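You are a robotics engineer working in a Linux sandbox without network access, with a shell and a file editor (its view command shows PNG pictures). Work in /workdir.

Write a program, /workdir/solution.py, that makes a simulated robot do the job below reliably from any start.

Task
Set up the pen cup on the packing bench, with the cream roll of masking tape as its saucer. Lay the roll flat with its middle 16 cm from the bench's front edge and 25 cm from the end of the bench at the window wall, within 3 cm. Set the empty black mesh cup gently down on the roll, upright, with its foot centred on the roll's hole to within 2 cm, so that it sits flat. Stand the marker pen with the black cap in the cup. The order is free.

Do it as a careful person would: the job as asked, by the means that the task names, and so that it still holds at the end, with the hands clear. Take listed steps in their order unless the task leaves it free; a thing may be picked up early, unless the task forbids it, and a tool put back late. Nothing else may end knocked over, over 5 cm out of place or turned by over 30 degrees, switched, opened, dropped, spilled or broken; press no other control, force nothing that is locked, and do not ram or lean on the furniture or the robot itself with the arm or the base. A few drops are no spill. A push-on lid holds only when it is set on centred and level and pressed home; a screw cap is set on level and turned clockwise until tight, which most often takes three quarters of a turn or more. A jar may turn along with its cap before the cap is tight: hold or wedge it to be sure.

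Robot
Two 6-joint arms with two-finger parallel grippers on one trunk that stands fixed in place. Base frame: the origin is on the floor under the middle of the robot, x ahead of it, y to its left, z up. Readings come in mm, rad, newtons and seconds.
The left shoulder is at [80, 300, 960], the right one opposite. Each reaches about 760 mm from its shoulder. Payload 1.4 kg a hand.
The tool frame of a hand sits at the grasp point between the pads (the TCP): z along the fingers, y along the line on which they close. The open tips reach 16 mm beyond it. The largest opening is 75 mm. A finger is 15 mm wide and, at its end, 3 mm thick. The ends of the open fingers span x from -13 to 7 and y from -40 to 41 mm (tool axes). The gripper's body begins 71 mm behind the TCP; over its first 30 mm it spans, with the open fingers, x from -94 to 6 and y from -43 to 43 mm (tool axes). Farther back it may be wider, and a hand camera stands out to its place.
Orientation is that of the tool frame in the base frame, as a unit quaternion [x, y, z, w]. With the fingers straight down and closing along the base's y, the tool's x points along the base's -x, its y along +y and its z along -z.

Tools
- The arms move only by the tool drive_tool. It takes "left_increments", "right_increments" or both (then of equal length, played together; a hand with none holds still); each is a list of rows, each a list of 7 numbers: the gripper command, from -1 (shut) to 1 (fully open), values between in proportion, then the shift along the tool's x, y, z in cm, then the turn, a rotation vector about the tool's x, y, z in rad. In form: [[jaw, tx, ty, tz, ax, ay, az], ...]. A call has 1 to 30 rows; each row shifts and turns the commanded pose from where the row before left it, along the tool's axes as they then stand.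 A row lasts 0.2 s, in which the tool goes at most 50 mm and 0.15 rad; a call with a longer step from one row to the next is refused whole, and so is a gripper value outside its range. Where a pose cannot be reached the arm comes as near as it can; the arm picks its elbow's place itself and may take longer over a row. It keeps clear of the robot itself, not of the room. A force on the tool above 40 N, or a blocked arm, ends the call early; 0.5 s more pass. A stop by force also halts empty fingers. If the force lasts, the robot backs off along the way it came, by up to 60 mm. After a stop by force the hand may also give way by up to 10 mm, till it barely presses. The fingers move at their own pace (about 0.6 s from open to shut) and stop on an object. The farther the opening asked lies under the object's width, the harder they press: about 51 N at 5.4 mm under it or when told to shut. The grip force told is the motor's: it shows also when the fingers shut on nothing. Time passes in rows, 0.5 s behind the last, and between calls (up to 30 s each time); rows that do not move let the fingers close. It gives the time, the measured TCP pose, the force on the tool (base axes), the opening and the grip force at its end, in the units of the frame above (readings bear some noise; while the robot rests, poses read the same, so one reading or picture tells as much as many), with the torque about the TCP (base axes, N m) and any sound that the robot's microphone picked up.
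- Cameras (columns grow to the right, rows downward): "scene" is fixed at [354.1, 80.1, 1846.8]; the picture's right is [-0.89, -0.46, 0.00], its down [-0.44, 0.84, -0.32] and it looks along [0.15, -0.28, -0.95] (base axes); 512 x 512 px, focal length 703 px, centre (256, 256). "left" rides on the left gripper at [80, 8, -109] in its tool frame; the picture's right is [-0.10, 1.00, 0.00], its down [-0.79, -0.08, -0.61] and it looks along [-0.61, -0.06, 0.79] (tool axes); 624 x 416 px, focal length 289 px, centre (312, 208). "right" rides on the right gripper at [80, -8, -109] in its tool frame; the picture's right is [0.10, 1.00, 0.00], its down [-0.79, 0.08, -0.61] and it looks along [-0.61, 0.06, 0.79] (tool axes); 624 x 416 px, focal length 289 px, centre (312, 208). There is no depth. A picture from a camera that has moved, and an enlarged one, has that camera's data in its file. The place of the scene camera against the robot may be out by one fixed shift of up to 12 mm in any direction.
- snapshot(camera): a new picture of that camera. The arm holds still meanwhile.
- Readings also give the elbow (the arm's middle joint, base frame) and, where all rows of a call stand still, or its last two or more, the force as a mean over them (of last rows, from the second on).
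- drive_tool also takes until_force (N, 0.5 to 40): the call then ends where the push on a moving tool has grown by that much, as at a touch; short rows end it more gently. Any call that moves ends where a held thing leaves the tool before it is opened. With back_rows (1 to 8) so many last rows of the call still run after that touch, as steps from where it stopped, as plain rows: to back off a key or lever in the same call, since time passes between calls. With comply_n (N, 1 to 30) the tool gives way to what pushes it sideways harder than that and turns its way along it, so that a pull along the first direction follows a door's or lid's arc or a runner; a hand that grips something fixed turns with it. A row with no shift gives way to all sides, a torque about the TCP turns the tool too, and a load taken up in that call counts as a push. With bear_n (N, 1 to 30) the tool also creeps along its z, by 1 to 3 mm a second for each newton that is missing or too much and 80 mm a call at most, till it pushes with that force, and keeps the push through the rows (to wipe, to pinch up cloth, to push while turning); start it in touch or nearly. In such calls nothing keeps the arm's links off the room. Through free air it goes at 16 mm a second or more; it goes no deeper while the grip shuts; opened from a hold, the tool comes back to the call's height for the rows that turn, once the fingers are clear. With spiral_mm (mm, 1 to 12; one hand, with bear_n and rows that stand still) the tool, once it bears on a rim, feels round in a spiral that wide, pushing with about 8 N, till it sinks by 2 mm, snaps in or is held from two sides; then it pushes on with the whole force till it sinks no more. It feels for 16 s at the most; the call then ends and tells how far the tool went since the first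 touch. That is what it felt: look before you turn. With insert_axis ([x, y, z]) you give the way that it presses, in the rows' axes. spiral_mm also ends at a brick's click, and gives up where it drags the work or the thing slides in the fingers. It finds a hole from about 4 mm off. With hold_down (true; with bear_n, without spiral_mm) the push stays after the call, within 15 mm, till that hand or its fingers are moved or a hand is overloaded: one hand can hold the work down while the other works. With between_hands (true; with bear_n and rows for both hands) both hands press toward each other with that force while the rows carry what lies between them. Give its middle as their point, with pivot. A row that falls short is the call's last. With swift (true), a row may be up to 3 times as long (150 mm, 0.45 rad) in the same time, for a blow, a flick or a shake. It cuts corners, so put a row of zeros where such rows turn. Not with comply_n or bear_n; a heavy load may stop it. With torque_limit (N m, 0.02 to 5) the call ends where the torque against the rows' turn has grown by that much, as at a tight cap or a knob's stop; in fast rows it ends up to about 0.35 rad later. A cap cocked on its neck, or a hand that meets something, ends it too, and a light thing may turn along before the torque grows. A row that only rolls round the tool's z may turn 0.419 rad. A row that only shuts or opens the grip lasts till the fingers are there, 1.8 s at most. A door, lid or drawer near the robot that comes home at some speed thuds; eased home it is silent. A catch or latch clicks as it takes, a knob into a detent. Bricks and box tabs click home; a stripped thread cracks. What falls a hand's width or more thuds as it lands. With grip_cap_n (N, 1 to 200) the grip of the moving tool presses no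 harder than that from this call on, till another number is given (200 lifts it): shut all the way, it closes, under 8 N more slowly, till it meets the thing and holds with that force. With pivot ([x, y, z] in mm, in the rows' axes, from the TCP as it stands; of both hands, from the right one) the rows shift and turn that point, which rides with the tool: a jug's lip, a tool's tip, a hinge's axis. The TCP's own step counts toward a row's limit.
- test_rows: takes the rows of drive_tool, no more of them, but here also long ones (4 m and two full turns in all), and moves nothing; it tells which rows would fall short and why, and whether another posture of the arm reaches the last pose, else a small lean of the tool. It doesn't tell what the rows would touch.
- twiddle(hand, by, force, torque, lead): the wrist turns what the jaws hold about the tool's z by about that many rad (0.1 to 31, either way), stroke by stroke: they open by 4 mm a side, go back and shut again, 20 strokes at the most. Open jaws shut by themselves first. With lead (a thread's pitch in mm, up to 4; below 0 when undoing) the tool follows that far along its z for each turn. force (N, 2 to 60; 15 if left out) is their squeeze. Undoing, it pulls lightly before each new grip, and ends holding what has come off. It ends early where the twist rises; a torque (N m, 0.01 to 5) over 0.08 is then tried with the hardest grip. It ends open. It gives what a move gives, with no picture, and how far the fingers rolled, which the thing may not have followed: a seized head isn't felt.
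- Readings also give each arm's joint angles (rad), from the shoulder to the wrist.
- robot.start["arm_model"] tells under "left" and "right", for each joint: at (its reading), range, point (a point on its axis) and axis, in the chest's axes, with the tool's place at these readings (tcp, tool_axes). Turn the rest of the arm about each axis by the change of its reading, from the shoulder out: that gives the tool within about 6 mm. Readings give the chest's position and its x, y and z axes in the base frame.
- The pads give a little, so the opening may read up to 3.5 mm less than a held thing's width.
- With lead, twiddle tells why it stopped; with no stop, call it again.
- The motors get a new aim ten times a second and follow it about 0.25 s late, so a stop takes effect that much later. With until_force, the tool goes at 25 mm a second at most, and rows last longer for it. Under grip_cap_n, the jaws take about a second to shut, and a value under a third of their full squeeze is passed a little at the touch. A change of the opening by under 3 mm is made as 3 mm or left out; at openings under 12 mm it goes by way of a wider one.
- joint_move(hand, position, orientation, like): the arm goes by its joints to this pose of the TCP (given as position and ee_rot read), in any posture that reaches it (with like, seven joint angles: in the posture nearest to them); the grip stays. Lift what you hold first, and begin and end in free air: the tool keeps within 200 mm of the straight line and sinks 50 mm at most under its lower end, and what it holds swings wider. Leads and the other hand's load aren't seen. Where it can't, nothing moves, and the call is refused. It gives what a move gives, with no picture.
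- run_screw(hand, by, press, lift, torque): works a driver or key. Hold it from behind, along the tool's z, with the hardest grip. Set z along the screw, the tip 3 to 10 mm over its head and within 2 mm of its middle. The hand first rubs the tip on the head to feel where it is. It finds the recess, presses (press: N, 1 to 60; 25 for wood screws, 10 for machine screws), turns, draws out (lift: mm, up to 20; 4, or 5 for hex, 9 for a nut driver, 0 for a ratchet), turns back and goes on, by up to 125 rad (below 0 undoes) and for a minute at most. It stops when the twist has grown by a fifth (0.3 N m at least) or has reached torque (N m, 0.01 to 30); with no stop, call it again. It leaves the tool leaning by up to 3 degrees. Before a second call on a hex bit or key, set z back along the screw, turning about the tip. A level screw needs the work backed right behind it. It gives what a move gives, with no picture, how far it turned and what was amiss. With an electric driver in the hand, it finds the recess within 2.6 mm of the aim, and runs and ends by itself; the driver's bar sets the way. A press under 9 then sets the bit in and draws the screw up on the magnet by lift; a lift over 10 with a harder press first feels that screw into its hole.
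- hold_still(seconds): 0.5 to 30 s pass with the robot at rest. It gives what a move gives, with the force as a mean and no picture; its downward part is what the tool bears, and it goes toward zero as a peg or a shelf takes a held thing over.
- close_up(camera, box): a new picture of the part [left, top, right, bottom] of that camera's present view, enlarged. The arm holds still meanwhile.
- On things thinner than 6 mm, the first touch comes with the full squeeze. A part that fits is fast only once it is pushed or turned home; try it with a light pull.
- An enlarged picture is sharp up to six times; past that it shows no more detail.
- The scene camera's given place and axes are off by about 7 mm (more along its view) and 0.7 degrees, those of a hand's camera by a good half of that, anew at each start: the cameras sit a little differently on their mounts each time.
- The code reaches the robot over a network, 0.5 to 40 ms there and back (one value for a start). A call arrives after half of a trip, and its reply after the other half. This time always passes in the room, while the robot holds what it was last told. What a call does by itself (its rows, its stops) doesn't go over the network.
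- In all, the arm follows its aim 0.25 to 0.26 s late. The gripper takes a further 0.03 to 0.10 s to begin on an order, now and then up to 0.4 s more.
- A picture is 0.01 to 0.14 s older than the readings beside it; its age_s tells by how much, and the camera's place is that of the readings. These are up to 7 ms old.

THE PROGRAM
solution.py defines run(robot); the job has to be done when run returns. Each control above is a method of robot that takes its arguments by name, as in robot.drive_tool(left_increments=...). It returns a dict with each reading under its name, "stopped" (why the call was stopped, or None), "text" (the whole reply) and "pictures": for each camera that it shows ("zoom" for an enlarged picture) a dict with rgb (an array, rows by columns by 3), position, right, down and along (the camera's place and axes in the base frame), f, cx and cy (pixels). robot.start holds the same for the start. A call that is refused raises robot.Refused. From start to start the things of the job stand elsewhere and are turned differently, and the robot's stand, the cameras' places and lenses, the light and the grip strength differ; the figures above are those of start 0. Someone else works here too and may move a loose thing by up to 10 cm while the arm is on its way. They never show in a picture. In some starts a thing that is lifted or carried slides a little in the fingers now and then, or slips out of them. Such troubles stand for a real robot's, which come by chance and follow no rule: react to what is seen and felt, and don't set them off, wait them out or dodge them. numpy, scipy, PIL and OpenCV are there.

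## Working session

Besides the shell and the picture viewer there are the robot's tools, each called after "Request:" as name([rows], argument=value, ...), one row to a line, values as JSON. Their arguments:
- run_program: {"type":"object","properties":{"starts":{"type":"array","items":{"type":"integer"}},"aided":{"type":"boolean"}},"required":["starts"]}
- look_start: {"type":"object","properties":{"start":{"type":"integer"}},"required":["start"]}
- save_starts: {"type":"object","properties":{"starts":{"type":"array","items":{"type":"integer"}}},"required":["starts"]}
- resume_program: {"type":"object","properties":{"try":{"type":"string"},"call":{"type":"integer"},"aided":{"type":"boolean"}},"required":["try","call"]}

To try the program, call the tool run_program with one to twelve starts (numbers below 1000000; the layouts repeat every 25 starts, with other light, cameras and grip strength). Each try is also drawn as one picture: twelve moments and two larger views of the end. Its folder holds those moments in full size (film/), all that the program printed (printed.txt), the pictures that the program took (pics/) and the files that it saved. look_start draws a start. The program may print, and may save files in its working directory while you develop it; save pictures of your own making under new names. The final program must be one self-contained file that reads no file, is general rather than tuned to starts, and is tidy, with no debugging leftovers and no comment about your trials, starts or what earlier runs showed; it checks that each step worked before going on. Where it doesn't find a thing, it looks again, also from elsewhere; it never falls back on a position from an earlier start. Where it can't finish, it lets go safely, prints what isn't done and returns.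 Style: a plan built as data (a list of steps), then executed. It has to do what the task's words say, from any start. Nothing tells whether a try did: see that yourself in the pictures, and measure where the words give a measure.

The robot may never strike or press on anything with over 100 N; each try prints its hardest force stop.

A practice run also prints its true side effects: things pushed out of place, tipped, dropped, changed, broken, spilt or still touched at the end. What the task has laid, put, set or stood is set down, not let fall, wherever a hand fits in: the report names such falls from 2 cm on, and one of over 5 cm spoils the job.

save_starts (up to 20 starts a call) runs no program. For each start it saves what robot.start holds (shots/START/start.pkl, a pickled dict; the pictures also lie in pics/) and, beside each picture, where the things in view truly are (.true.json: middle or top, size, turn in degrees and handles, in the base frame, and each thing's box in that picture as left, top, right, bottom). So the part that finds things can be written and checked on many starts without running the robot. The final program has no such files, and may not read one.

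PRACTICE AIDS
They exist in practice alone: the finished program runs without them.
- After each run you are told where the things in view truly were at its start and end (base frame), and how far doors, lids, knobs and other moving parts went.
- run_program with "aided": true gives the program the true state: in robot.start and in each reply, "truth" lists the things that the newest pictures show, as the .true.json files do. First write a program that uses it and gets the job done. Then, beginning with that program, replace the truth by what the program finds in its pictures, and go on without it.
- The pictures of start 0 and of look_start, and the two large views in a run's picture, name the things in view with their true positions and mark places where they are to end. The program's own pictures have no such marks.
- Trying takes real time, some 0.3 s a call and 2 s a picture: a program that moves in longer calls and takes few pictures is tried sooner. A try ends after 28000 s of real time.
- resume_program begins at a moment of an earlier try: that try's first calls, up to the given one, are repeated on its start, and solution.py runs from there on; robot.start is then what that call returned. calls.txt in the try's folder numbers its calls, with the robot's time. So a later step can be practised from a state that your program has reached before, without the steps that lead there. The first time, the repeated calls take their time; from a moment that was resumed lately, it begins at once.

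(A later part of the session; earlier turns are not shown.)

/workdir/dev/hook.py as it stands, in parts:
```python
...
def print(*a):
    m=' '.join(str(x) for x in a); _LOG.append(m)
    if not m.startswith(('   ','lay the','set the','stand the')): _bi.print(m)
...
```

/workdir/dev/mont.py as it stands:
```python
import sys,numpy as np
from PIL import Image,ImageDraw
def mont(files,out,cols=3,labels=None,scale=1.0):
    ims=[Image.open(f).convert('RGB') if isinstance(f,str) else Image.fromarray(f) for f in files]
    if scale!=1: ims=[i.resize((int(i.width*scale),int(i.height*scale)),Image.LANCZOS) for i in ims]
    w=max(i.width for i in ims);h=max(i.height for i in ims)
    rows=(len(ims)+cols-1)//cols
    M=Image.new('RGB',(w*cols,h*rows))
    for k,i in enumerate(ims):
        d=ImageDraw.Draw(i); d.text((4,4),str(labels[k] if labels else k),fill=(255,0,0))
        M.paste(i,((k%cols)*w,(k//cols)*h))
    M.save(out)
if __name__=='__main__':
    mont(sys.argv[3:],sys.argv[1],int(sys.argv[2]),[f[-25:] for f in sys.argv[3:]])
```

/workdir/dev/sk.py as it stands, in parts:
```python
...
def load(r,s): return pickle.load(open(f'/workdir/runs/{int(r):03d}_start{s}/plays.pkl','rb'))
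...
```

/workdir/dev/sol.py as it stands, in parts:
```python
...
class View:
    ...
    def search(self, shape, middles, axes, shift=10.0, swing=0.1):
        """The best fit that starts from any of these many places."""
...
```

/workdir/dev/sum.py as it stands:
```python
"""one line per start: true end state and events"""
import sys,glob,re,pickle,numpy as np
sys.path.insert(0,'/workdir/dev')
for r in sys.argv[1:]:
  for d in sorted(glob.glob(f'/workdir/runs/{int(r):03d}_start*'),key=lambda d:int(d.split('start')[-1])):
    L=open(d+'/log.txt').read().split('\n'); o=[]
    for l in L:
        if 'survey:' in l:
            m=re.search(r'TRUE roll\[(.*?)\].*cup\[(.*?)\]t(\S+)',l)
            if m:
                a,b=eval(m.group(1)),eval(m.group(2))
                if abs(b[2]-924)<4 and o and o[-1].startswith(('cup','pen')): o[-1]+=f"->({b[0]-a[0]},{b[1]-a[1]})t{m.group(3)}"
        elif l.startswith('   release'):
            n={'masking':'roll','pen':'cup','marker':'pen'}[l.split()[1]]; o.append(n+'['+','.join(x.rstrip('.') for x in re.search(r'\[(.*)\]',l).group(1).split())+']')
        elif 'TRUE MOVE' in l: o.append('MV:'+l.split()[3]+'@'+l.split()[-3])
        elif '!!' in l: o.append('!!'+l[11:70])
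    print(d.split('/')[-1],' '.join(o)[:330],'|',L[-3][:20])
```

```bash
cd /workdir && python3 dev/sum.py 11; cat dev/s.sh; dev/s.sh 11 21 . 200 | cut -c1-200 | tail -120
```

```text
011_start7 roll[0,0,-1] cup[0,1,0]->(12,5)t0 pen[3,0,0]->(12,5)t0 | all done
011_start16 roll[0,0,-1] cup[0,-1,-2]->(13,-7)t0 pen[0,0,0]->(13,-7)t0 pen[1,0,0]->(13,-7)t0 pen[0,0,-1]->(13,-7)t0 pen[5,-3,-1]->(13,-7)t0 | all done
011_start17 roll[0,0,-1] cup[1,-1,0]->(11,0)t0 MV:marker@90 pen[-4,5,-1]->(13,1)t0 | all done
011_start18 MV:masking@11 MV:masking@14 roll[1,0,-1] cup[1,0,-1]->(16,3)t0 cup[0,0,0]->(8,1)t0 pen[4,6,-1]->(9,1)t0 | all done
011_start19 roll[0,0,-1] cup[0,3,-1]->(11,3)t0 pen[0,0,-1]->(11,3)t0 | all done
011_start20 roll[0,0,-1] cup[0,0,0]->(11,-2)t0 pen[4,-1,-1]->(11,-2)t0 | all done
011_start21 MV:masking@11 MV:masking@13 roll[0,0,-1] cup[0,0,0]->(15,-4)t0->(15,-4)t0->(15,-4)t0->(15,-4)t0 cup[0,0,0]->(7,2)t0->(7,2)t0->(7,2)t0->(7,2)t0->(7,2)t0 | not done: stand the 
011_start22 roll[1,0,-1] cup[0,0,0]->(14,-7)t0 cup[0,1,-1]->(7,3)t0 MV:marker@141 pen[2,1,-1]->(8,3)t0 | all done
011_start23 roll[0,0,-1] cup[3,2,-1]->(14,0)t0 pen[3,-2,0]->(14,0)t0 | all done
011_start24 MV:masking@11 MV:masking@13 roll[0,0,-1] cup[1,0,0]->(11,2)t0 pen[2,0,-1]->(11,2)t0 | all done
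#!/bin/bash
# s.sh RUN START [from-pattern] [n]
f=$(ls -d /workdir/runs/$(printf %03d $1)_start$2)/log.txt
grep -v "^      v\|choose:" $f | sed -n "/${3:-.}/,\$p" | head -${4:-60} | sed 's/ mounts [0-9]//; s/corner.*dz [-0-9.]*//' | cut -c1-200
   [10 t5] survey:  cup [290.8  79.4] z899 t0 roll [166.6 164.1] z862 t0 pen [ 73.9 359.9] z859 t90 stands False TRUE roll[459, -133, 862]t0 cup[585, -218, 899]t0 pen[366, 63, 859]t0
lay the roll at its place
   ** TRUE MOVE masking tape [459.0, -133.0, 862.0] yaw 1.0 -> [423.0, -148.0, 863.0] yaw 1.0 call 11 tag None
   ** TRUE MOVE masking tape [421.0, -149.0, 862.0] yaw 0.0 -> [413.0, -152.0, 862.0] yaw 0.0 call 13 tag recheck
   [14 t12] recheck: saw pen cup
   [17 t14] recheck: saw pen cup
the roll has been moved by 55 mm
   [20 t17] recheck: saw roll pen cup
   [24 t20] recheck: saw pen cup
   [27 t22] recheck: saw roll pen cup
   [27 t22] match: right roll d[28.1  7.6 16.1] 3.0deg bias [24.   5.7  8.2] twist [-0.2  3.   0.1]
   [30 t26] match: right roll d[-0.   2.7 -1.5] 1.0deg bias [23.3  7.9  6.6] twist [-0.2  4.   0.1]
   [34 t31] sink: miss [3.  0.3 0.7] [-0.  -0.1  0. ] lag [1.7 0.5 5.4] F 2.2
   [35 t31] match: right roll d[-1.2  0.9 -0.2] 0.2deg bias [22.2  8.8  6.4] twist [-0.2  3.8  0.1]
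   [37 t33] reach: miss [-1.2 -0.7 -3.8] [-0.2  0.4  0.2] lag [ 0.3 -2.4 -2.5]
   [41 t36] sink: miss [-0.   1.1 -0.8] [ 0.3 -0.4 -0.1] lag [ 1.1 -0.2  4.7] F 3.0
   [42 t37] set_jaw: 0 -> 18.7
   [45 t41] check_load: [ -0.2 -46.1   9.5] [-0.504, 0.011, -0.863] tilt 0.7 err [0.7 0.1 0.9] open 18.7 TRUE roll[405, -155, 887]t1 cup[585, -218, 899]t0 pen[366, 63, 859]t0
   [46 t41] recheck: saw pen cup
   [49 t44] check_load: [ -0.  -46.4   9.4] [-0.504, 0.011, -0.864] tilt 0.3 err [-1.2  3.4  0.9] open 18.7 TRUE roll[453, -51, 891]t1 cup[585, -218, 899]t0 pen[366, 63, 859]t0
   [50 t44] recheck: saw pen cup
   [55 t50] sink: miss [0.7 1.6 1.6] [ 0.3 -0.2 -0.3] lag [-1.7 -0.4  6.6] F 1.5
   release masking tape fell [ 0.  0. -1.]
   [63 t58] survey:  cup [290.8  79.5] z899 t0 roll [163.  248.6] z862 t0 pen [ 73.9 360. ] z859 t90 stands False TRUE roll[455, -48, 862]t0 cup[585, -218, 899]t0 pen[366, 63, 859]t0
set the cup on the roll
   [67 t65] recheck: saw roll pen cup
   [67 t65] match: right cup d[ 5.2 -4.7  0.6] 0.3deg bias [27.2  3.6  6.9] twist [ 0.   3.9 -0.1]
   [70 t68] match: right cup d[-0.5 -0.4  0.6] 0.3deg bias [26.3  3.1  7.5] twist [ 0.1  4.3 -0.1]
   [73 t72] sink: miss [-0.8 -0.5 -1.8] [-0.1  0.9  0. ] lag [-1.7 -0.   1.2] F 2.4
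   [74 t72] match: right cup d[-0.2  0.3  0.6] 0.4deg bias [26.2  3.7  8. ] twist [-0.1  4.   0.1]
   [76 t74] sink: miss [-0.1 -0.2 -1.2] [0.3 0.3 0.2] lag [-1.4  0.3 -0.1] F 1.1
   [77 t75] set_jaw: 0 -> 5.0
   [80 t79] check_load: [ 23.8 -36.3  39.6] [-0.611, -0.004, -0.792] tilt 0.6 err [-2.1  0.3  1.1] open 5.0 TRUE roll[455, -48, 862]t0 cup[583, -217, 921]t1 pen[366, 63, 859]t0
   [81 t79] recheck: saw roll pen
   [85 t85] check_load: [ 23.  -36.8  39.9] [-0.608, -0.001, -0.794] tilt 0.8 err [-3.3  6.2  1.7] open 5.0 TRUE roll[455, -48, 862]t0 cup[470, -53, 956]t1 pen[366, 63, 859]t0
   [86 t85] recheck: saw roll pen
   [95 t94] sink: miss [1.6 1.4 1.5] [ 0.5 -0.9 -0. ] lag [-1.2 -1.1  5.2] F 4.9
   release pen pot fell [0. 0. 0.]
   [103 t102] survey:  cup [178.9 244.4] z924 t0 roll [163.  248.6] z862 t0 pen [ 73.9 360. ] z859 t90 stands False TRUE roll[455, -48, 862]t0 cup[470, -52, 924]t0 pen[366, 63, 859]t0
stand the pen in the cup
   [107 t109] recheck: saw cup
   [110 t112] recheck: saw cup
   [113 t114] recheck: saw roll cup
the cameras disagree about the pen
the left hand doesn't get where it is sent
   [124 t128] survey:  cup [179.  244.5] z924 t0 roll [163.  248.6] z862 t0 pen [ 73.9 360. ] z859 t90 stands False TRUE roll[455, -48, 862]t0 cup[470, -52, 924]t0 pen[366, 63, 859]t0
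stand the pen in the cup
   [128 t136] recheck: saw 
   [131 t138] recheck: saw roll cup
   [134 t140] recheck: saw roll cup
the cameras disagree about the pen
   [141 t149] survey:  cup [178.7 244.5] z924 t0 roll [163.  248.6] z862 t0 pen [ 73.9 360. ] z859 t90 stands False TRUE roll[455, -48, 862]t0 cup[470, -52, 924]t0 pen[366, 63, 859]t0
stand the pen in the cup
   [145 t156] recheck: saw 
   [148 t158] recheck: saw roll cup
   [151 t160] recheck: saw roll cup
the cameras disagree about the pen
   [158 t168] survey:  cup [179.  244.4] z924 t0 roll [163.  248.6] z862 t0 pen [ 73.9 360. ] z859 t90 stands False TRUE roll[455, -48, 862]t0 cup[470, -52, 924]t0 pen[366, 63, 859]t0
set the cup on the roll
   [162 t175] recheck: saw roll pen cup
   [162 t175] match: right cup d[-2.   4.9 -0.3] 0.2deg bias [24.1  8.8  7.7] twist [-0.3  3.9  0.2]
   [164 t178] match: right cup d[-3.5  2.1  0.9] 0.3deg bias [20.9 10.5  8.8] twist [-0.1  4.  -0. ]
   [168 t182] sink: miss [-0.6 -0.7 -0.5] [-0.1  0.1  0.1] lag [-0.5 -2.   4.6] F 2.4
   [169 t182] match: right cup d[0.1 0.5 0.1] 0.3deg bias [20.7 11.2  8.7] twist [-0.3  4.1  0.2]
   [172 t185] sink: miss [0.4 0.1 0.4] [ 0.2 -0.1 -0. ] lag [ 0.5 -1.3  7.9] F 2.1
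   [173 t186] set_jaw: 0 -> 4.8
   [176 t190] check_load: [ 23.4 -37.1  40.3] [-0.605, -0.003, -0.796] tilt 0.2 err [ 1.7 -0.5  1.1] open 4.8 TRUE roll[455, -48, 862]t0 cup[468, -52, 944]t0 pen[366, 63, 859]t0
   [177 t190] recheck: saw roll pen
   [181 t193] check_load: [ 23.3 -36.9  40.3] [-0.606, -0.003, -0.795] tilt 0.5 err [ 1.1 -0.3  0.2] open 4.8 TRUE roll[455, -48, 862]t0 cup[462, -48, 952]t1 pen[366, 63, 859]t0
   [182 t193] recheck: saw pen
   [188 t200] sink: miss [-0.5  0.7  0.3] [ 0.1 -0.3 -0.1] lag [-3.  -2.  -3.5] F 1.3
   release pen pot fell [0. 0. 0.]
   [195 t206] survey:  cup [171.2 250.9] z924 t0 roll [163.  248.6] z862 t0 pen [ 73.9 360. ] z859 t90 stands False TRUE roll[455, -48, 862]t0 cup[462, -46, 924]t0 pen[366, 63, 859]t0
stand the pen in the cup
   [199 t213] recheck: saw 
   [202 t216] recheck: saw roll cup
the pen is no longer where it was
   [212 t226] survey:  cup [171.1 250.9] z924 t0 roll [163.  248.6] z862 t0 pen [ 73.9 360. ] z859 t90 stands False TRUE roll[455, -48, 862]t0 cup[462, -46, 924]t0 pen[366, 63, 859]t0
stand the pen in the cup
   [216 t233] recheck: saw 
   [219 t236] recheck: saw roll cup
the pen is no longer where it was
   [229 t246] survey:  cup [171.1 250.9] z924 t0 roll [163.1 248.6] z862 t0 pen [ 73.9 359.9] z859 t90 stands False TRUE roll[455, -48, 862]t0 cup[462, -46, 924]t0 pen[366, 63, 859]t0
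stand the pen in the cup
   [233 t253] recheck: saw 
   [236 t256] recheck: saw roll cup
the pen is no longer where it was
   [246 t266] survey:  cup [171.2 250.9] z924 t0 roll [163.  248.6] z862 t0 pen [ 73.9 360. ] z859 t90 stands False TRUE roll[455, -48, 862]t0 cup[462, -46, 924]t0 pen[366, 63, 859]t0
stand the pen in the cup
   [250 t273] recheck: saw 
   [253 t275] recheck: saw roll cup
the pen is no longer where it was
   [263 t285] survey:  cup [171.2 251. ] z924 t0 roll [163.1 248.6] z862 t0 pen [ 73.9 360. ] z859 t90 stands False TRUE roll[455, -48, 862]t0 cup[462, -46, 924]t0 pen[366, 63, 859]t0
not done: stand the pen in the cup
cpu 53.6 calls 263 pics 124
```

```bash
cd /workdir && cat dev/lk.py; sed -n '/stand the pen/,$p' runs/011_start21/log.txt | head -60 | cut -c1-190
```

```text
import sys,pickle,glob,numpy as np,cv2
sys.path.insert(0,'/workdir/dev')
import sol
from mont import mont
SH={'roll':sol.ROLL,'cup':sol.CUP,'pen':sol.PEN}
def load(run):
    r,_,st=str(run).partition('/'); d=glob.glob(f'/workdir/runs/{int(r):03d}_start{st or "*"}')[0]
    return pickle.load(open(d+'/looks.pkl','rb'))
def view(L,fit=None):
    pic=dict(L['pic']); pic['rgb']=cv2.imdecode(L['png'],1)
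    v=sol.View(pic,L['wood']); v.rgb=pic['rgb']
    if fit is not None:
        v.eye,v.axes=fit['eye'],fit['axes']; v.hidden=cv2.imdecode(fit['hidden'],0)
    return v
def pts(v,thing):
    p,t,i,c=sol.outline(thing,v.eye); fr=sol.eye_frames(thing.middle,thing.axis,v.eye)
    return v.project(thing.middle+p@fr)
def draw(v,things,zoom=False,k=2,size=620,mask=True):
    P=[pts(v,t) for t,_ in things]
    x0,y0,x1,y1=0,0,v.width,v.height
    if zoom and P:
        a=np.concatenate(P[-1:]); lo=a.min(0)-20; hi=a.max(0)+20; c=(lo+hi)/2; h=max(hi-lo)/2
        x0,y0,x1,y1=max(0,int(c[0]-h)),max(0,int(c[1]-h)),min(v.width,int(c[0]+h)),min(v.height,int(c[1]+h))
        if x1-x0<10 or y1-y0<10: x0,y0,x1,y1=0,0,v.width,v.height
    k=size/max(x1-x0,y1-y0)
    im=v.rgb.copy()
    if mask:
        e=cv2.morphologyEx(v.hidden,cv2.MORPH_GRADIENT,np.ones((2,2),np.uint8))>0; im[e]=(im[e]*0.5+np.array([0,60,127])).astype(np.uint8)
    im=cv2.resize(im[y0:y1,x0:x1],None,fx=k,fy=k,interpolation=cv2.INTER_CUBIC)
    for p,(t,col) in zip(P,things):
        for q,s in zip(p,v.shows(p)):
            q=(q-[x0,y0]+0.5)*k-0.5
            if abs(q).max()<5000: cv2.circle(im,(int(round(q[0]*8)),int(round(q[1]*8))),10,col if s else (0,120,255),-1,cv2.LINE_AA,3)
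    return im
if __name__=='__main__':
    args=[a for a in sys.argv[1:] if not a.startswith('-')]; z='-z' in sys.argv; raw='-r' in sys.argv
    ims=[];labs=[]
    run=args[0]; Ls=load(run)
    for a in args[1:]:
        if ':' in a: run,a=a.split(':'); Ls=load(run)
        a,_,f=a.partition('.')
        L=Ls[int(a)]; fits=L['fits']
        if f: fits=[fits[int(f)]]
        v=view(L,fits[-1] if fits else None)
        th=[(sol.Thing(SH[f['shape']],f['middle'],f['axis']),(255,0,0) if f['q']<SH[f['shape']].sure else (0,255,0)) for f in fits]
        im=draw(v,th,z,size=460 if len(args)>5 else 620)
        if raw and not z: im=draw(v,[],False,size=460 if len(args)>5 else 620,mask=False)
        ims.append(im); labs.append(f"{run}:v{a} {L['tag']} "+' '.join(f"{f['shape']}{f['q']:.2f}" for f in fits[-3:]))
    mont(ims,'/workdir/view/a.png',3 if len(args)>5 else 2,labs)
stand the pen in the cup
   [103 t102] choose: left tilt 6 turn 0 side 1
   [103 t102] choose: left tilt 6 turn 0 side 1
      v43 refine cup d[ 0.1 -0.   0. ] q0.68 s0.65
      v43 search cup [456.7 -54.8 905.4] [0.0, -0.0, 1.0] q0.71 s0.65
      v43 refine pen d[0. 0. 0.] q0.00 s0.00
      v43 search pen [439.3 108.6 858.8] [0.07, -1.0, 0.0] q0.44 s1.00
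      v43 refine roll d[-0.4  0.9 -0. ] q0.23 s0.10
      v43 search roll [ 472.9 -123.4  862.4] [0.0, 0.0, 1.0] q0.33 s0.49
   [107 t109] recheck: saw cup
      v42 search pen [329.5  45.3 850.2] [-0.07, 1.0, -0.0] q0.94 s0.89
      v45 refine cup d[-0.3  0.1 -0. ] q0.72 s0.99
      v45 refine pen d[0. 0. 0.] q0.00 s0.00
      v45 search pen [430.7 -39.3 859. ] [-0.7, 0.72, 0.0] q0.53 s0.59
      v45 refine roll d[ 1.  -2.1  0. ] q0.28 s0.38
      v45 search roll [435.8 -52.2 862.5] [0.0, 0.0, 1.0] q0.30 s0.37
   [110 t112] recheck: saw cup
      v44 search pen [333.8  42.2 841.4] [-0.1, 1.0, 0.0] q1.00 s0.55
      v47 refine cup d[-0.2  0.1 -0. ] q0.85 s1.00
      v47 refine pen d[-3.4 -2.2 -0. ] q0.16 s0.42
      v47 search pen [361.9 112.1 859. ] [0.64, -0.77, -0.0] q0.44 s0.89
      v47 refine roll d[ 1.4 -0.6  0. ] q0.63 s0.61
      v47 search roll [434.9 -49.  863. ] [0.0, -0.0, 1.0] q0.67 s0.61
   [113 t114] recheck: saw roll cup
      v46 search pen [336.9  44.3 846.4] [-0.11, 0.99, -0.0] q1.00 s0.64
the cameras disagree about the pen
the left hand doesn't get where it is sent
      v48 search cup [455.2 -54.9 908.4] [0.0, -0.0, 1.0] q0.92 s1.00
      v49 search cup [450.2 -53.1 921.2] [0.01, 0.0, 1.0] q0.77 s1.00
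      v49 search cup [449.4 -52.7 923.4] [0.0, -0.0, 1.0] q0.78 s1.00
      v48 search roll [434.2 -49.1 864.2] [0.0, -0.0, 1.0] q0.89 s0.61
      v50 search roll [433.1 -48.3 863.2] [-0.0, 0.01, 1.0] q1.00 s0.67
      v50 search roll [433.1 -48.4 862.8] [-0.0, 0.0, 1.0] q1.00 s0.67
      v48 search pen [344.9  63.3 857.3] [-0.01, 1.0, -0.0] q1.00 s1.00
      v51 search pen [344.8  63.3 857.5] [-0.02, 1.0, 0.04] q1.00 s1.00
      v51 search pen [344.9  63.3 856.7] [-0.01, 1.0, 0.0] q1.00 s1.00
   [124 t128] survey: corner [ 269.3 -296.4] -0.2 dz 3.7 cup [179.  244.5] z924 t0 roll [163.  248.6] z862 t0 pen [ 73.9 360. ] z859 t90 stands False TRUE roll[455, -48, 862]t0 cup[470, -52,
stand the pen in the cup
   [124 t128] choose: left tilt 2 turn 0 side 1
   [124 t128] choose: left tilt 2 turn 0 side 1
      v53 refine cup d[ 0.  -0.2  0. ] q0.22 s0.68
      v53 search cup [ 489.6 -108.2  899. ] [-0.0, -0.0, 1.0] q0.27 s0.92
      v53 refine pen d[0. 0. 0.] q0.00 s0.00
      v53 search pen [436.7 108.2 858.9] [0.01, -1.0, 0.0] q0.50 s0.95
      v53 refine roll d[0. 0. 0.] q0.00 s0.00
      v53 search roll [473.4 -91.1 862.5] [-0.0, 0.0, 1.0] q0.37 s0.39
   [128 t136] recheck: saw 
      v52 search pen [330.6  42.  848.9] [-0.08, 1.0, 0.0] q0.88 s1.00
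      v55 refine cup d[-0.4  0.  -0. ] q0.82 s1.00
      v55 refine pen d[0. 0. 0.] q0.00 s0.00
      v55 search pen [439.3 108.7 858.7] [0.07, -1.0, 0.0] q0.42 s1.00
      v55 refine roll d[-0.3 -0.5  0. ] q0.62 s0.42
      v55 search roll [433.1 -49.  862.6] [-0.0, -0.0, 1.0] q0.62 s0.42
   [131 t138] recheck: saw roll cup
      v54 search pen [334.8  40.  840.1] [-0.1, 1.0, -0.01] q1.00 s0.58
      v57 refine cup d[-0.3  0.1 -0. ] q0.85 s1.00
      v57 refine pen d[ 1.2 -0.7  0. ] q0.18 s0.53
      v57 search pen [357.8 137.3 859.1] [0.65, -0.76, 0.0] q0.44 s0.95
      v57 refine roll d[ 2.5 -1.2  0. ] q0.67 s0.61
      v57 search roll [435.9 -49.6 862.6] [0.0, -0.0, 1.0] q0.68 s0.61
```

```bash
cd /workdir && python3 dev/lk.py 11/21 43 45 47 42 44 46
```

```text
(no output)
```

View /workdir/view/a.png

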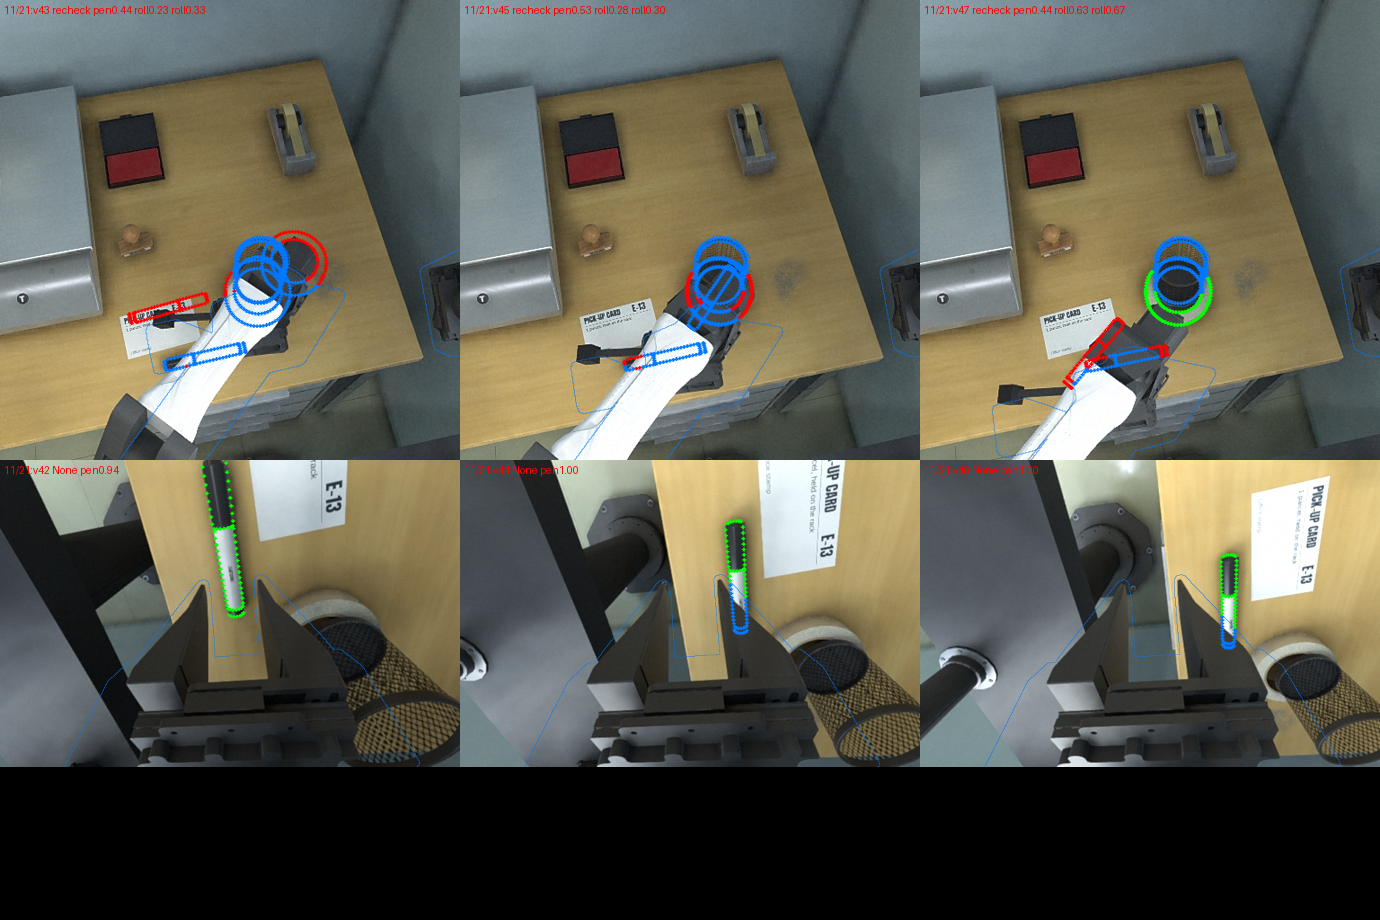

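```bash
cd /workdir && sed -n '/stand the pen/,$p' runs/011_start16/log.txt | grep -v "refine\|choose" | grep -n -B5 "doesn't see the cup\|has been moved\|^all" | cut -c1-190 | head -60; sed -n '/stand the pen/,$p' runs/011_start16/log.txt | grep  "match: .* cup" 
```

```text
17-      v40 search pen [ 447.7 -151.1  954.9] [-0.19, 0.1, -0.98] q0.83 s0.49
18-   [107 t114] check_load: [48.3 -0.4 17.4] [0.99, -0.009, 0.14] tilt 167.5 err [-6.6 -4.4 28.9] open 15.6 TRUE roll[505, -103, 862]t0 cup[518, -110, 924]t0 pen[441, -151, 926]t83
19-      v41 search cup [ 523.2 -108.   945.1] [-0.03, 0.0, 1.0] q0.41 s0.76
20-      v41 search cup [586.6 -90.2 889.8] [0.03, 0.04, 1.0] q0.41 s0.50
21-      v41 search cup [588.4 -89.5 887.2] [0.1, 0.04, 0.99] q0.50 s0.56
22:the hand doesn't see the cup
--
51-      v52 search pen [ 450.1 -152.5  956.2] [-0.17, 0.1, -0.98] q0.76 s0.47
52-   [145 t160] check_load: [49.1  0.4 12.6] [0.997, 0.011, 0.073] tilt 168.7 err [ -4.2 -16.7  28.2] open 15.6 TRUE roll[505, -103, 862]t0 cup[518, -110, 924]t0 pen[441, -140, 928]t85
53-      v53 search cup [ 525.6 -120.7  929.5] [0.03, 0.02, 1.0] q0.40 s0.61
54-      v53 search cup [ 503.1 -180.8  894.9] [0.02, 0.01, 1.0] q0.41 s0.43
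55-      v53 search cup [ 520.  -169.4  889.8] [0.11, 0.0, 0.99] q0.58 s0.50
56:the cup has been moved by 73 mm
--
96-      v67 search pen [ 444.4 -143.6  957.4] [-0.21, 0.07, -0.97] q0.81 s0.46
97-   [187 t211] check_load: [51.   1.  11.7] [0.998, 0.012, 0.066] tilt 167.1 err [ -6.9 -13.9  28.4] open 15.6 TRUE roll[505, -103, 862]t0 cup[518, -110, 924]t0 pen[438, -134, 929]t81
98-      v68 search cup [ 524.8 -117.3  944.1] [-0.01, -0.03, 1.0] q0.47 s0.62
99-      v68 search cup [ 526.8 -116.1  896.5] [0.03, -0.01, 1.0] q0.39 s0.43
100-      v68 search cup [ 521.1 -117.2  895. ] [0.11, 0.0, 0.99] q0.48 s0.51
101:the hand doesn't see the cup
--
157-      v82 search pen [ 560.3 -150.   878.2] [0.48, -0.79, -0.39] q0.56 s1.00
158-      v89 search pen [ 558.8 -145.3  888.4] [0.44, -0.78, -0.45] q0.42 s1.00
159-      v89 search pen [ 556.3 -138.8  898.7] [0.57, -0.82, -0.0] q0.33 s1.00
160-      v90 search pen [ 547.8 -114.   948.6] [-0.25, 0.13, -0.96] q0.73 s1.00
161-   [255 t289] survey: corner [ 358.9 -345.5] 0.8 dz 0.5 cup [175.9 237.3] z924 t0 roll [162.7 244.5] z862 t0 pen [192.  228.9] z949 t164 stands True TRUE roll[505, -103, 862]t0 cup[518, 
162:all done
   [146 t160] match: right cup d[0. 0. 0.] 0.0deg bias [-18.   14.9  -1.8] twist [-1.8  5.  -0.2] mounts 5
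   [223 t254] match: right cup d[ -6.2 -10.9  28.2] 0.9deg bias [-23.    1.7  25.2] twist [-1.6  5.4 -1. ] mounts 5
```

```bash
cd /workdir && cat > dev/bz.py <<'EOF'
"""true error of the hand at each match"""
import sys,glob,re,pickle,numpy as np
sys.path.insert(0,'/workdir/dev')
from scipy.spatial.transform import Rotation as Ro
np.set_printoptions(precision=1,suppress=True,linewidth=200)
num=lambda s:np.array([float(x) for x in s.replace(',',' ').split()])
def data(d):
    P=pickle.load(open(d+'/plays.pkl','rb')); out=[]; off=None; corner=None
    for l in open(d+'/log.txt'):
        if 'survey:' in l:
            m=re.search(r'corner \[(.*?)\] (\S+) dz.*roll \[(.*?)\] z.*TRUE roll\[(.*?)\]',l)
            if not m: continue
            c,a,r,t=num(m.group(1)),np.radians(float(m.group(2))),num(m.group(3)),num(m.group(4))
            p=c+r[0]*np.array([np.cos(a),np.sin(a)])+r[1]*np.array([-np.sin(a),np.cos(a)])
            off=np.r_[p-t[:2],0]
        m=re.search(r'\[(\d+) t\d+\] match: (\w+) (\w+) d\[(.*?)\].*bias \[(.*?)\] twist \[(.*?)\]',l)
        if m and off is not None:
            n=int(m.group(1)); ps=[p for p in P if p['n']<=n and p['hand']==m.group(2)]
            if not ps: continue
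            p=ps[-1]
            out.append(dict(n=n,hand=m.group(2),shape=m.group(3),d=num(m.group(4)),bias=num(m.group(5)),off=off,twist=num(m.group(6)),at=p['read'],R=p['readR'],q=np.array(p['q']),load=p['load']))
    return out
if __name__=='__main__':
  for r in sys.argv[1:]:
    for d in sorted(glob.glob(f'/workdir/runs/{int(r):03d}_start*'),key=lambda d:int(d.split('start')[-1])):
        D=data(d); print(d.split('/')[-1],'off',D[0]['off'][:2])
        last={}
        for e in D: last[(e['hand'],e['shape'],e['load'])]=e
        for k,e in last.items():
            err=-(e['bias']+e['off'])
            print(f"   {k[0][0]} {k[1]:4} {k[2] or '':3} tilt {np.degrees(np.arccos(-e['R'][2,2])):3.0f} err {err} in tool {e['R'].T@err} twist {e['twist']} q {e['q'][[0,1,3,4,5,6]].round(1)}")
EOF
python3 dev/bz.py 11
```

```text
011_start7 off [-3.6 -1.1]
   r roll     tilt  30 err [-3.4 -2.1  0.3] in tool [ 3.2 -0.8 -2.2] twist [-2.3 -0.   1.3] q [ 0.3  0.5  1.6  0.5  1.6 -0.1]
   r cup      tilt  69 err [-5.2 -5.1 -1.3] in tool [ 3.7  1.8 -6.2] twist [-2.3 -0.4  1.4] q [ 0.3  1.   0.8  0.2  0.9 -0.3]
   l pen      tilt  12 err [ 3.8 10.4 -4.3] in tool [10.9 -0.3  4.7] twist [ 0.1 -0.4  2.4] q [ 0.9  1.   0.8  1.2  1.7 -1. ]
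   l cup  pen tilt  80 err [  0.8   2.5 -15. ] in tool [14.1  5.6  1.7] twist [-0.4  2.2  2.6] q [ 0.5  0.2  2.1 -0.6  1.5  0.2]
011_start16 off [15.9  4.2]
   r roll     tilt  35 err [ -0.8  -6.5 -10.7] in tool [ 7.9 -6.   7.7] twist [-1.6  5.   0.9] q [0.2 0.2 2.  0.3 1.6 0. ]
   r cup      tilt  52 err [ -0.4  -7.  -19.3] in tool [17.7 -5.4  8.9] twist [-2.   5.   1.4] q [ 0.3  0.9  0.9  0.5  1.4 -0.2]
   r pen      tilt   2 err [  3.4 -17.6   2.2] in tool [ 12.9 -12.6  -1.6] twist [-1.8  5.  -0.3] q [ 0.7  0.9  1.   1.3  1.6 -0.3]
   r cup  pen tilt  80 err [  9.8  -5.9 -25.2] in tool [ 22.1 -11.7  11.8] twist [-1.6  5.4 -1. ] q [ 0.4 -0.2  2.6 -0.6  1.7  0.2]
011_start17 off [-1.8  2.2]
   r roll     tilt  31 err [-1.4 -0.3  0.3] in tool [ 1.   0.5 -0.9] twist [ 0.9  0.2 -0.5] q [ 0.5  0.4  1.7  0.4  1.5 -0. ]
   r cup      tilt  37 err [-0.9 -0.6 -0. ] in tool [ 0.9 -0.1 -0.6] twist [ 0.8  0.6 -0.4] q [ 0.2  0.8  0.8  0.9  1.4 -0.2]
   r pen      tilt   5 err [ 3.1 -0.8  0.8] in tool [ 1.4 -2.9 -0.7] twist [ 0.8  0.6 -0. ] q [ 0.9  0.8  1.2  1.2  1.6 -0.9]
   r cup  pen tilt  75 err [2.9 4.5 8.4] in tool [-9.1  3.3  2.5] twist [ 1.5  6.2 -0.6] q [ 0.4 -0.1  2.4 -0.4  1.5  0.1]
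011_start18 off [-2.2  4.6]
   r roll     tilt  28 err [-1.1  2.4  5.7] in tool [-2.4  2.6 -5.1] twist [ 0.  -2.2 -0. ] q [0.4 0.6 1.6 0.5 1.6 0. ]
   r cup      tilt  36 err [-3.2  1.1  6.5] in tool [-2.   2.6 -6.6] twist [ 0.3 -1.8 -0.4] q [ 0.4  0.7  1.   0.8  1.5 -0.1]
   l pen      tilt  10 err [3.1 4.7 0.4] in tool [-5.  -2.3 -1.3] twist [-0.2  0.   1.2] q [0.3 0.7 1.3 1.1 1.4 1.7]
   l cup  pen tilt  75 err [  4.2   7.8 -17.1] in tool [15.  11.6  3. ] twist [-0.6  2.8  0.9] q [ 0.6  0.3  2.  -0.4  1.5  0.2]
011_start19 off [ -8.4 -11.7]
   r roll     tilt  32 err [-0.1 -5.6 -4.2] in tool [ 3.9 -5.3  2.3] twist [ 1.4  2.3 -0.8] q [ 0.3  0.6  1.5  0.5  1.5 -0. ]
   r cup      tilt  59 err [ -3.1  -3.  -10.7] in tool [10.9 -2.7  2.4] twist [ 2.1  2.4 -1.9] q [0.3 1.  0.8 0.4 1.7 0.1]
   l pen      tilt  11 err [ 4.9 12.9  1.7] in tool [-13.    3.   -4.2] twist [ 0.6 -0.  -3.6] q [0.5 0.9 1.  1.2 1.4 1.5]
   l cup  pen tilt  72 err [ -3.7   7.7 -19.3] in tool [20.1  6.3 -1. ] twist [ 0.3  3.5 -4.2] q [ 0.6  0.2  2.  -0.3  1.5  0.1]
011_start20 off [-3.6 -6.3]
   r roll     tilt  29 err [-4.3  0.6  3.2] in tool [ 1.8  2.  -4.7] twist [ 0.2 -0.9 -0.1] q [0.4 0.3 1.9 0.4 1.6 0.1]
   r cup      tilt  38 err [-5.8  2.2  2.5] in tool [ 2.1  4.1 -4.9] twist [ 0.1 -0.5 -0.1] q [ 0.2  0.8  0.9  0.7  1.5 -0.1]
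   r pen      tilt  12 err [ 1.3 -0.8  1.4] in tool [ 1.4 -1.  -1.2] twist [ 0.1 -0.3  1.3] q [ 1.   1.   0.8  1.2  1.7 -1.1]
   r cup  pen tilt  76 err [-6.5  0.6  3.4] in tool [-1.5  3.8 -6.1] twist [ 0.1 -1.2  0.8] q [ 0.4  0.   2.3 -0.5  1.5  0.1]
011_start21 off [-22.5   0.1]
   r roll     tilt  34 err [ 0.3 -8.9 -6.4] in tool [ 7.1 -7.9  3. ] twist [-0.2  3.8  0.1] q [0.5 0.1 2.1 0.3 1.6 0. ]
   r cup      tilt  42 err [  1.1 -10.8  -8.7] in tool [10.4 -9.   2.4] twist [-0.3  4.1  0.2] q [ 0.6  0.3  1.6  0.5  1.5 -0.1]
011_start22 off [-8.6  0.2]
   r roll     tilt  34 err [-2.1 -7.6 -6.3] in tool [ 7.3 -6.5  2.5] twist [ 0.5  3.8 -0.2] q [ 0.3  0.5  1.6  0.4  1.5 -0. ]
   r cup      tilt  41 err [ -0.2 -10.2 -11.9] in tool [11.7 -8.9  5.4] twist [ 0.7  4.4 -0.2] q [0.5 0.7 0.9 0.8 1.5 0. ]
   r pen      tilt   6 err [ 1.8 -7.1  2. ] in tool [-7.1  0.2 -2.7] twist [0.6 4.4 0.3] q [0.5 0.7 1.2 1.1 1.5 1.8]
   r cup  pen tilt  75 err [  3.5  -4.7 -18.2] in tool [17.2 -5.8  5.9] twist [0.7 3.6 0. ] q [ 0.5  0.   2.2 -0.4  1.6  0. ]
011_start23 off [ -3.4 -19.9]
   r roll     tilt  35 err [  0.3 -11.5  -9.6] in tool [10.1 -9.9  4.9] twist [-1.   4.5  0.5] q [ 0.7 -0.1  2.4  0.3  1.7  0.1]
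   r cup      tilt  43 err [ -1.  -11.7 -13.8] in tool [14.5 -9.2  5.8] twist [-1.7  4.8  1.2] q [ 0.5  0.9  0.8  0.8  1.6 -0.1]
   l pen      tilt  10 err [0.2 0.1 2.8] in tool [ 0.3 -0.1 -2.8] twist [ 0.3 -0.  -1.7] q [0.3 0.2 2.  0.8 1.4 1.8]
   l cup  pen tilt  70 err [-5.   3.5 -5.7] in tool [ 7.5  0.1 -3.8] twist [-0.   0.9 -1.1] q [ 0.6 -0.1  2.3 -0.3  1.5  0.1]
011_start24 off [-5.2  3.5]
   r roll     tilt  31 err [-5.3 -1.  -1.1] in tool [ 5.1  0.9 -1.8] twist [ 0.1  0.9 -0. ] q [ 0.3  0.4  1.8  0.4  1.5 -0.1]
   r cup      tilt  58 err [ 0.4 -4.6 -6.9] in tool [ 6.9 -4.3  2. ] twist [ 0.6  1.6 -0.8] q [ 0.4  1.   0.8  0.4  1.5 -0. ]
   r pen      tilt   8 err [-0.8 -1.6  1.5] in tool [-1.  -1.3 -1.7] twist [ 0.6  1.6 -0.9] q [0.4 0.7 1.3 1.1 1.4 1.6]
   r cup  pen tilt  71 err [-1.9  0.1 -5. ] in tool [5.3 0.5 0. ] twist [ 0.6  0.8 -0.9] q [ 0.4  0.1  2.1 -0.3  1.5  0.1]
```

```bash
cd /workdir && python3 dev/bz.py 9 10 | grep -A1 " pen      " | grep -v "^--" | cut -c1-120; grep -n "match: .* cup" -B3 -A8 runs/011_start17/log.txt | tail -14 | cut -c1-200
```

```text
   l pen      tilt  11 err [0.1 1.  0.3] in tool [-1.   0.  -0.5] twist [-0.2  0.   1.1] q [0.3 0.5 1.7 0.9 1.4 1.8]
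   l cup  pen tilt  68 err [-0.2  7.4 -9.8] in tool [10.2  6.8 -0.3] twist [-0.5  1.8  1.5] q [ 0.6  0.3  1.9 -0.2  1.6 
   r pen      tilt  18 err [-0.1 -0.3  0.7] in tool [-0.1 -0.1 -0.8] twist [ 1.4 -0.1 -0.8] q [0.4 0.6 1.6 0.8 1.3 1.9]
   r cup  pen tilt  59 err [-3.6  2.1  2.6] in tool [-0.9  3.7 -3. ] twist [ 1.5  0.1 -0.9] q [0.4 0.1 1.9 0.1 1.4 0. ]
   l pen      tilt  13 err [ 3.1  9.8 -4.8] in tool [10.2 -1.   5. ] twist [ 0.1 -0.4  2.8] q [ 0.9  0.9  0.9  1.1  1.7 
   l cup  pen tilt  76 err [ -2.    4.5 -15.4] in tool [15.5  4.4 -0.5] twist [-0.1  2.2  2.6] q [ 0.6  0.2  2.1 -0.5  1
   r pen      tilt   9 err [ 1.3 -0.5  3.6] in tool [-0.1  1.  -3.7] twist [-2.8  0.9  2.5] q [0.4 0.6 1.6 1.  1.4 1.8]
   r cup  pen tilt  69 err [-1.4 -5.2 -5.4] in tool [ 6.2 -4.2 -1.1] twist [-2.5  1.4  1.6] q [ 0.5  0.1  2.1 -0.3  1.6 
   r pen      tilt  17 err [-1.  -3.2  1.4] in tool [-2.1 -1.9 -2.3] twist [-1.2  1.9 -0.2] q [0.5 0.7 1.4 0.8 1.4 1.6]
   r cup  pen tilt  70 err [ 3.5 -1.  -4.7] in tool [ 3.1 -2.9  4.2] twist [-1.   3.1 -0.4] q [ 0.4  0.   2.2 -0.3  1.6 
   r pen      tilt  10 err [-0.4 -0.   3.3] in tool [ 0.6 -0.3 -3.3] twist [ 1.4  2.4 -1.1] q [0.3 0.4 1.9 0.8 1.4 1.7]
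   r cup  pen tilt  70 err [ -0.2  -2.9 -12.5] in tool [12.  -3.6  2.6] twist [ 1.4  1.7 -1.4] q [ 0.4 -0.1  2.3 -0.3  1
   l pen      tilt  10 err [-0.4  1.5  0.4] in tool [-1.4  0.6 -0.6] twist [-0.2  0.   1.2] q [0.3 0.5 1.6 1.  1.4 1.8]
   l cup  pen tilt  69 err [ -0.6   7.3 -10.3] in tool [10.9  6.5 -0.5] twist [-0.4  2.   1.5] q [ 0.6  0.3  1.9 -0.2  1
   l pen      tilt  10 err [3.7 3.8 3. ] in tool [-4.5 -1.4 -3.9] twist [ 0.7 -0.  -3.9] q [0.3 0.7 1.3 1.2 1.4 1.4]
   l cup  pen tilt  78 err [-10.1   2.5  -4.1] in tool [ 6.5 -2.8 -8.6] twist [ 0.7  0.1 -4.1] q [ 0.5  0.1  2.2 -0.6  1
   r pen      tilt  13 err [  2.5 -17.5  -4.4] in tool [18.1 -1.3  1.3] twist [-0.5  5.4  1.4] q [ 0.8  0.9  0.8  1.2  1
   r cup  pen tilt  95 err [ 17.5  -5.9 -22.3] in tool [ 21.2 -16.2  11.3] twist [-0.6  4.5  2.5] q [ 0.4  0.2  2.5 -1.2
   l pen      tilt  10 err [1.7 3.4 3.1] in tool [-3.1 -0.9 -3.7] twist [ 0.  -0.  -0.3] q [0.3 0.6 1.6 1.  1.4 1.6]
   l cup  pen tilt  68 err [ -4.    3.4 -10.2] in tool [11.3  1.7 -1. ] twist [-0.3  1.4  0.2] q [ 0.6  0.2  1.9 -0.2  1
   r pen      tilt   2 err [ 1.1 -5.1  1. ] in tool [ 5.2 -0.5 -0.9] twist [-1.4  1.3  1.5] q [ 0.8  0.9  1.   1.3  1.6 
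   r cup  pen tilt  77 err [-3.6 -2.  -2.6] in tool [ 3.4 -0.8 -3.4] twist [-1.4  0.4  1.1] q [ 0.4 -0.   2.3 -0.5  1.6 
   r pen      tilt   2 err [ 2.  -3.  -0.2] in tool [ 3.2 -1.6  0.1] twist [ 0.6 -0.1  0.2] q [ 0.7  0.8  1.1  1.2  1.5 
   r cup  pen tilt  81 err [-6.8 -0.5  0.1] in tool [ 1.   2.4 -6.3] twist [ 0.8 -0.6 -1. ] q [ 0.3 -0.   2.4 -0.6  1.5 
   l pen      tilt  10 err [-3.8  1.5  0.6] in tool [-1.1  3.9 -0.8] twist [-0.2  0.   1.2] q [0.4 0.6 1.5 1.  1.4 1.9]
   l cup  pen tilt  69 err [ -4.8   8.  -17.3] in tool [18.7  5.8 -1.8] twist [-0.5  2.   1.2] q [ 0.5  0.2  1.9 -0.2  1
75-   [66 t66] recheck: saw pen roll
--
161-      v53 search pen [438.  -95.2 956.8] [-0.22, -0.02, -0.97] q0.76 s0.46
162-   [125 t140] check_load: [48.9 -0.4 11.6] [0.997, -0.008, 0.075] tilt 167.1 err [ 4.4 -3.2  0.8] open 15.6 TRUE roll[503, -50, 862]t0 cup[514, -50, 924]t0 pen[436, -94, 956]t81
163-      v54 search cup [519.4 -48.2 924.9] [-0.08, -0.06, 1.0] q0.71 s0.54
164:   [126 t140] match: right cup d[ 7.  -0.3  0.9] 5.6deg bias [-0.5 -6.5 -8.4] twist [ 1.5  6.2 -0.6] mounts 5
165-      v55 search pen [ 439.9  -84.  1072. ] [-0.19, 0.07, -0.98] q0.37 s0.47
166-      v55 search pen [ 434.5  -86.6 1072.7] [-0.29, 0.04, -0.96] q0.40 s0.49
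167-   [129 t143] check_load: [48.9 -0.4 11.6] [0.997, -0.008, 0.075] tilt 168.1 err [0.1 0.2 9.4] open 15.6 TRUE roll[503, -50, 862]t0 cup[514, -50, 924]t0 pen[442, -91, 1062]t88
168-   [146 t167] sink: miss [2.1 0.9 8. ] [ 0.9 -1.6  0. ] lag [ 6.7  4.3 27.3] F 3.6
169-   release marker pen fell [-4.  5. -1.]
170-      v56 search cup [517.3 -45.5 907.1] [-0.0, 0.0, 1.0] q0.85 s1.00
171-      v57 search cup [513.5 -48.1 927.6] [-0.01, -0.0, 1.0] q0.72 s1.00
172-      v57 search cup [513.7 -47.5 924.2] [0.0, -0.0, 1.0] q0.66 s1.00
```

```bash
cd /workdir && python3 dev/lk.py 11/16 41.0 53.0 68.0 80.0 11/17:55.0 11/20:46.0; grep -n "match: .* cup" -B3 runs/011_start20/log.txt runs/011_start16/log.txt| grep search | cut -c1-120
```

```text
runs/011_start20/log.txt-64-      v24 search cup [ 629.2 -209.8  897.2] [0.0, 0.01, 1.0] q0.95 s0.93
runs/011_start20/log.txt-67-      v26 search cup [ 626.2 -217.1  899.9] [-0.01, -0.01, 1.0] q0.89 s0.79
runs/011_start20/log.txt-70-      v27 search cup [ 625.6 -212.5  900.3] [0.0, 0.0, 1.0] q0.89 s0.82
runs/011_start20/log.txt-120-      v42 search pen [ 483.4 -101.5  955.7] [-0.21, 0.03, -0.98] q0.54 s0.51
runs/011_start20/log.txt-122-      v43 search cup [567.6 -57.4 920.4] [0.02, 0.0, 1.0] q0.66 s0.54
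runs/011_start16/log.txt-57-      v23 search roll [518.3 -99.3 862.8] [0.0, -0.0, 1.0] q0.64 s1.00
runs/011_start16/log.txt-59-      v22 search cup [ 695.3 -129.8  905. ] [0.0, -0.01, 1.0] q0.96 s0.95
runs/011_start16/log.txt-62-      v24 search cup [ 698.1 -134.1  902.8] [-0.01, 0.02, 1.0] q0.93 s0.67
runs/011_start16/log.txt-65-      v25 search cup [ 693.1 -131.9  898.7] [0.0, 0.01, 1.0] q0.83 s0.74
runs/011_start16/log.txt-160-      v53 search cup [ 503.1 -180.8  894.9] [0.02, 0.01, 1.0] q0.41 s0.43
runs/011_start16/log.txt-161-      v53 search cup [ 520.  -169.4  889.8] [0.11, 0.0, 0.99] q0.58 s0.50
runs/011_start16/log.txt-250-      v79 search pen [ 447.1 -145.   956.8] [-0.19, 0.09, -0.98] q0.78 s0.50
runs/011_start16/log.txt-252-      v80 search cup [ 525.2 -117.3  952.2] [-0.0, -0.01, 1.0] q0.77 s0.81
```

```bash
cd /workdir && python3 dev/lk.py 11/16 41.0 53.0 68.0 80.0 11/17:54.0 11/20:43.0
```

```text
(no output)
```

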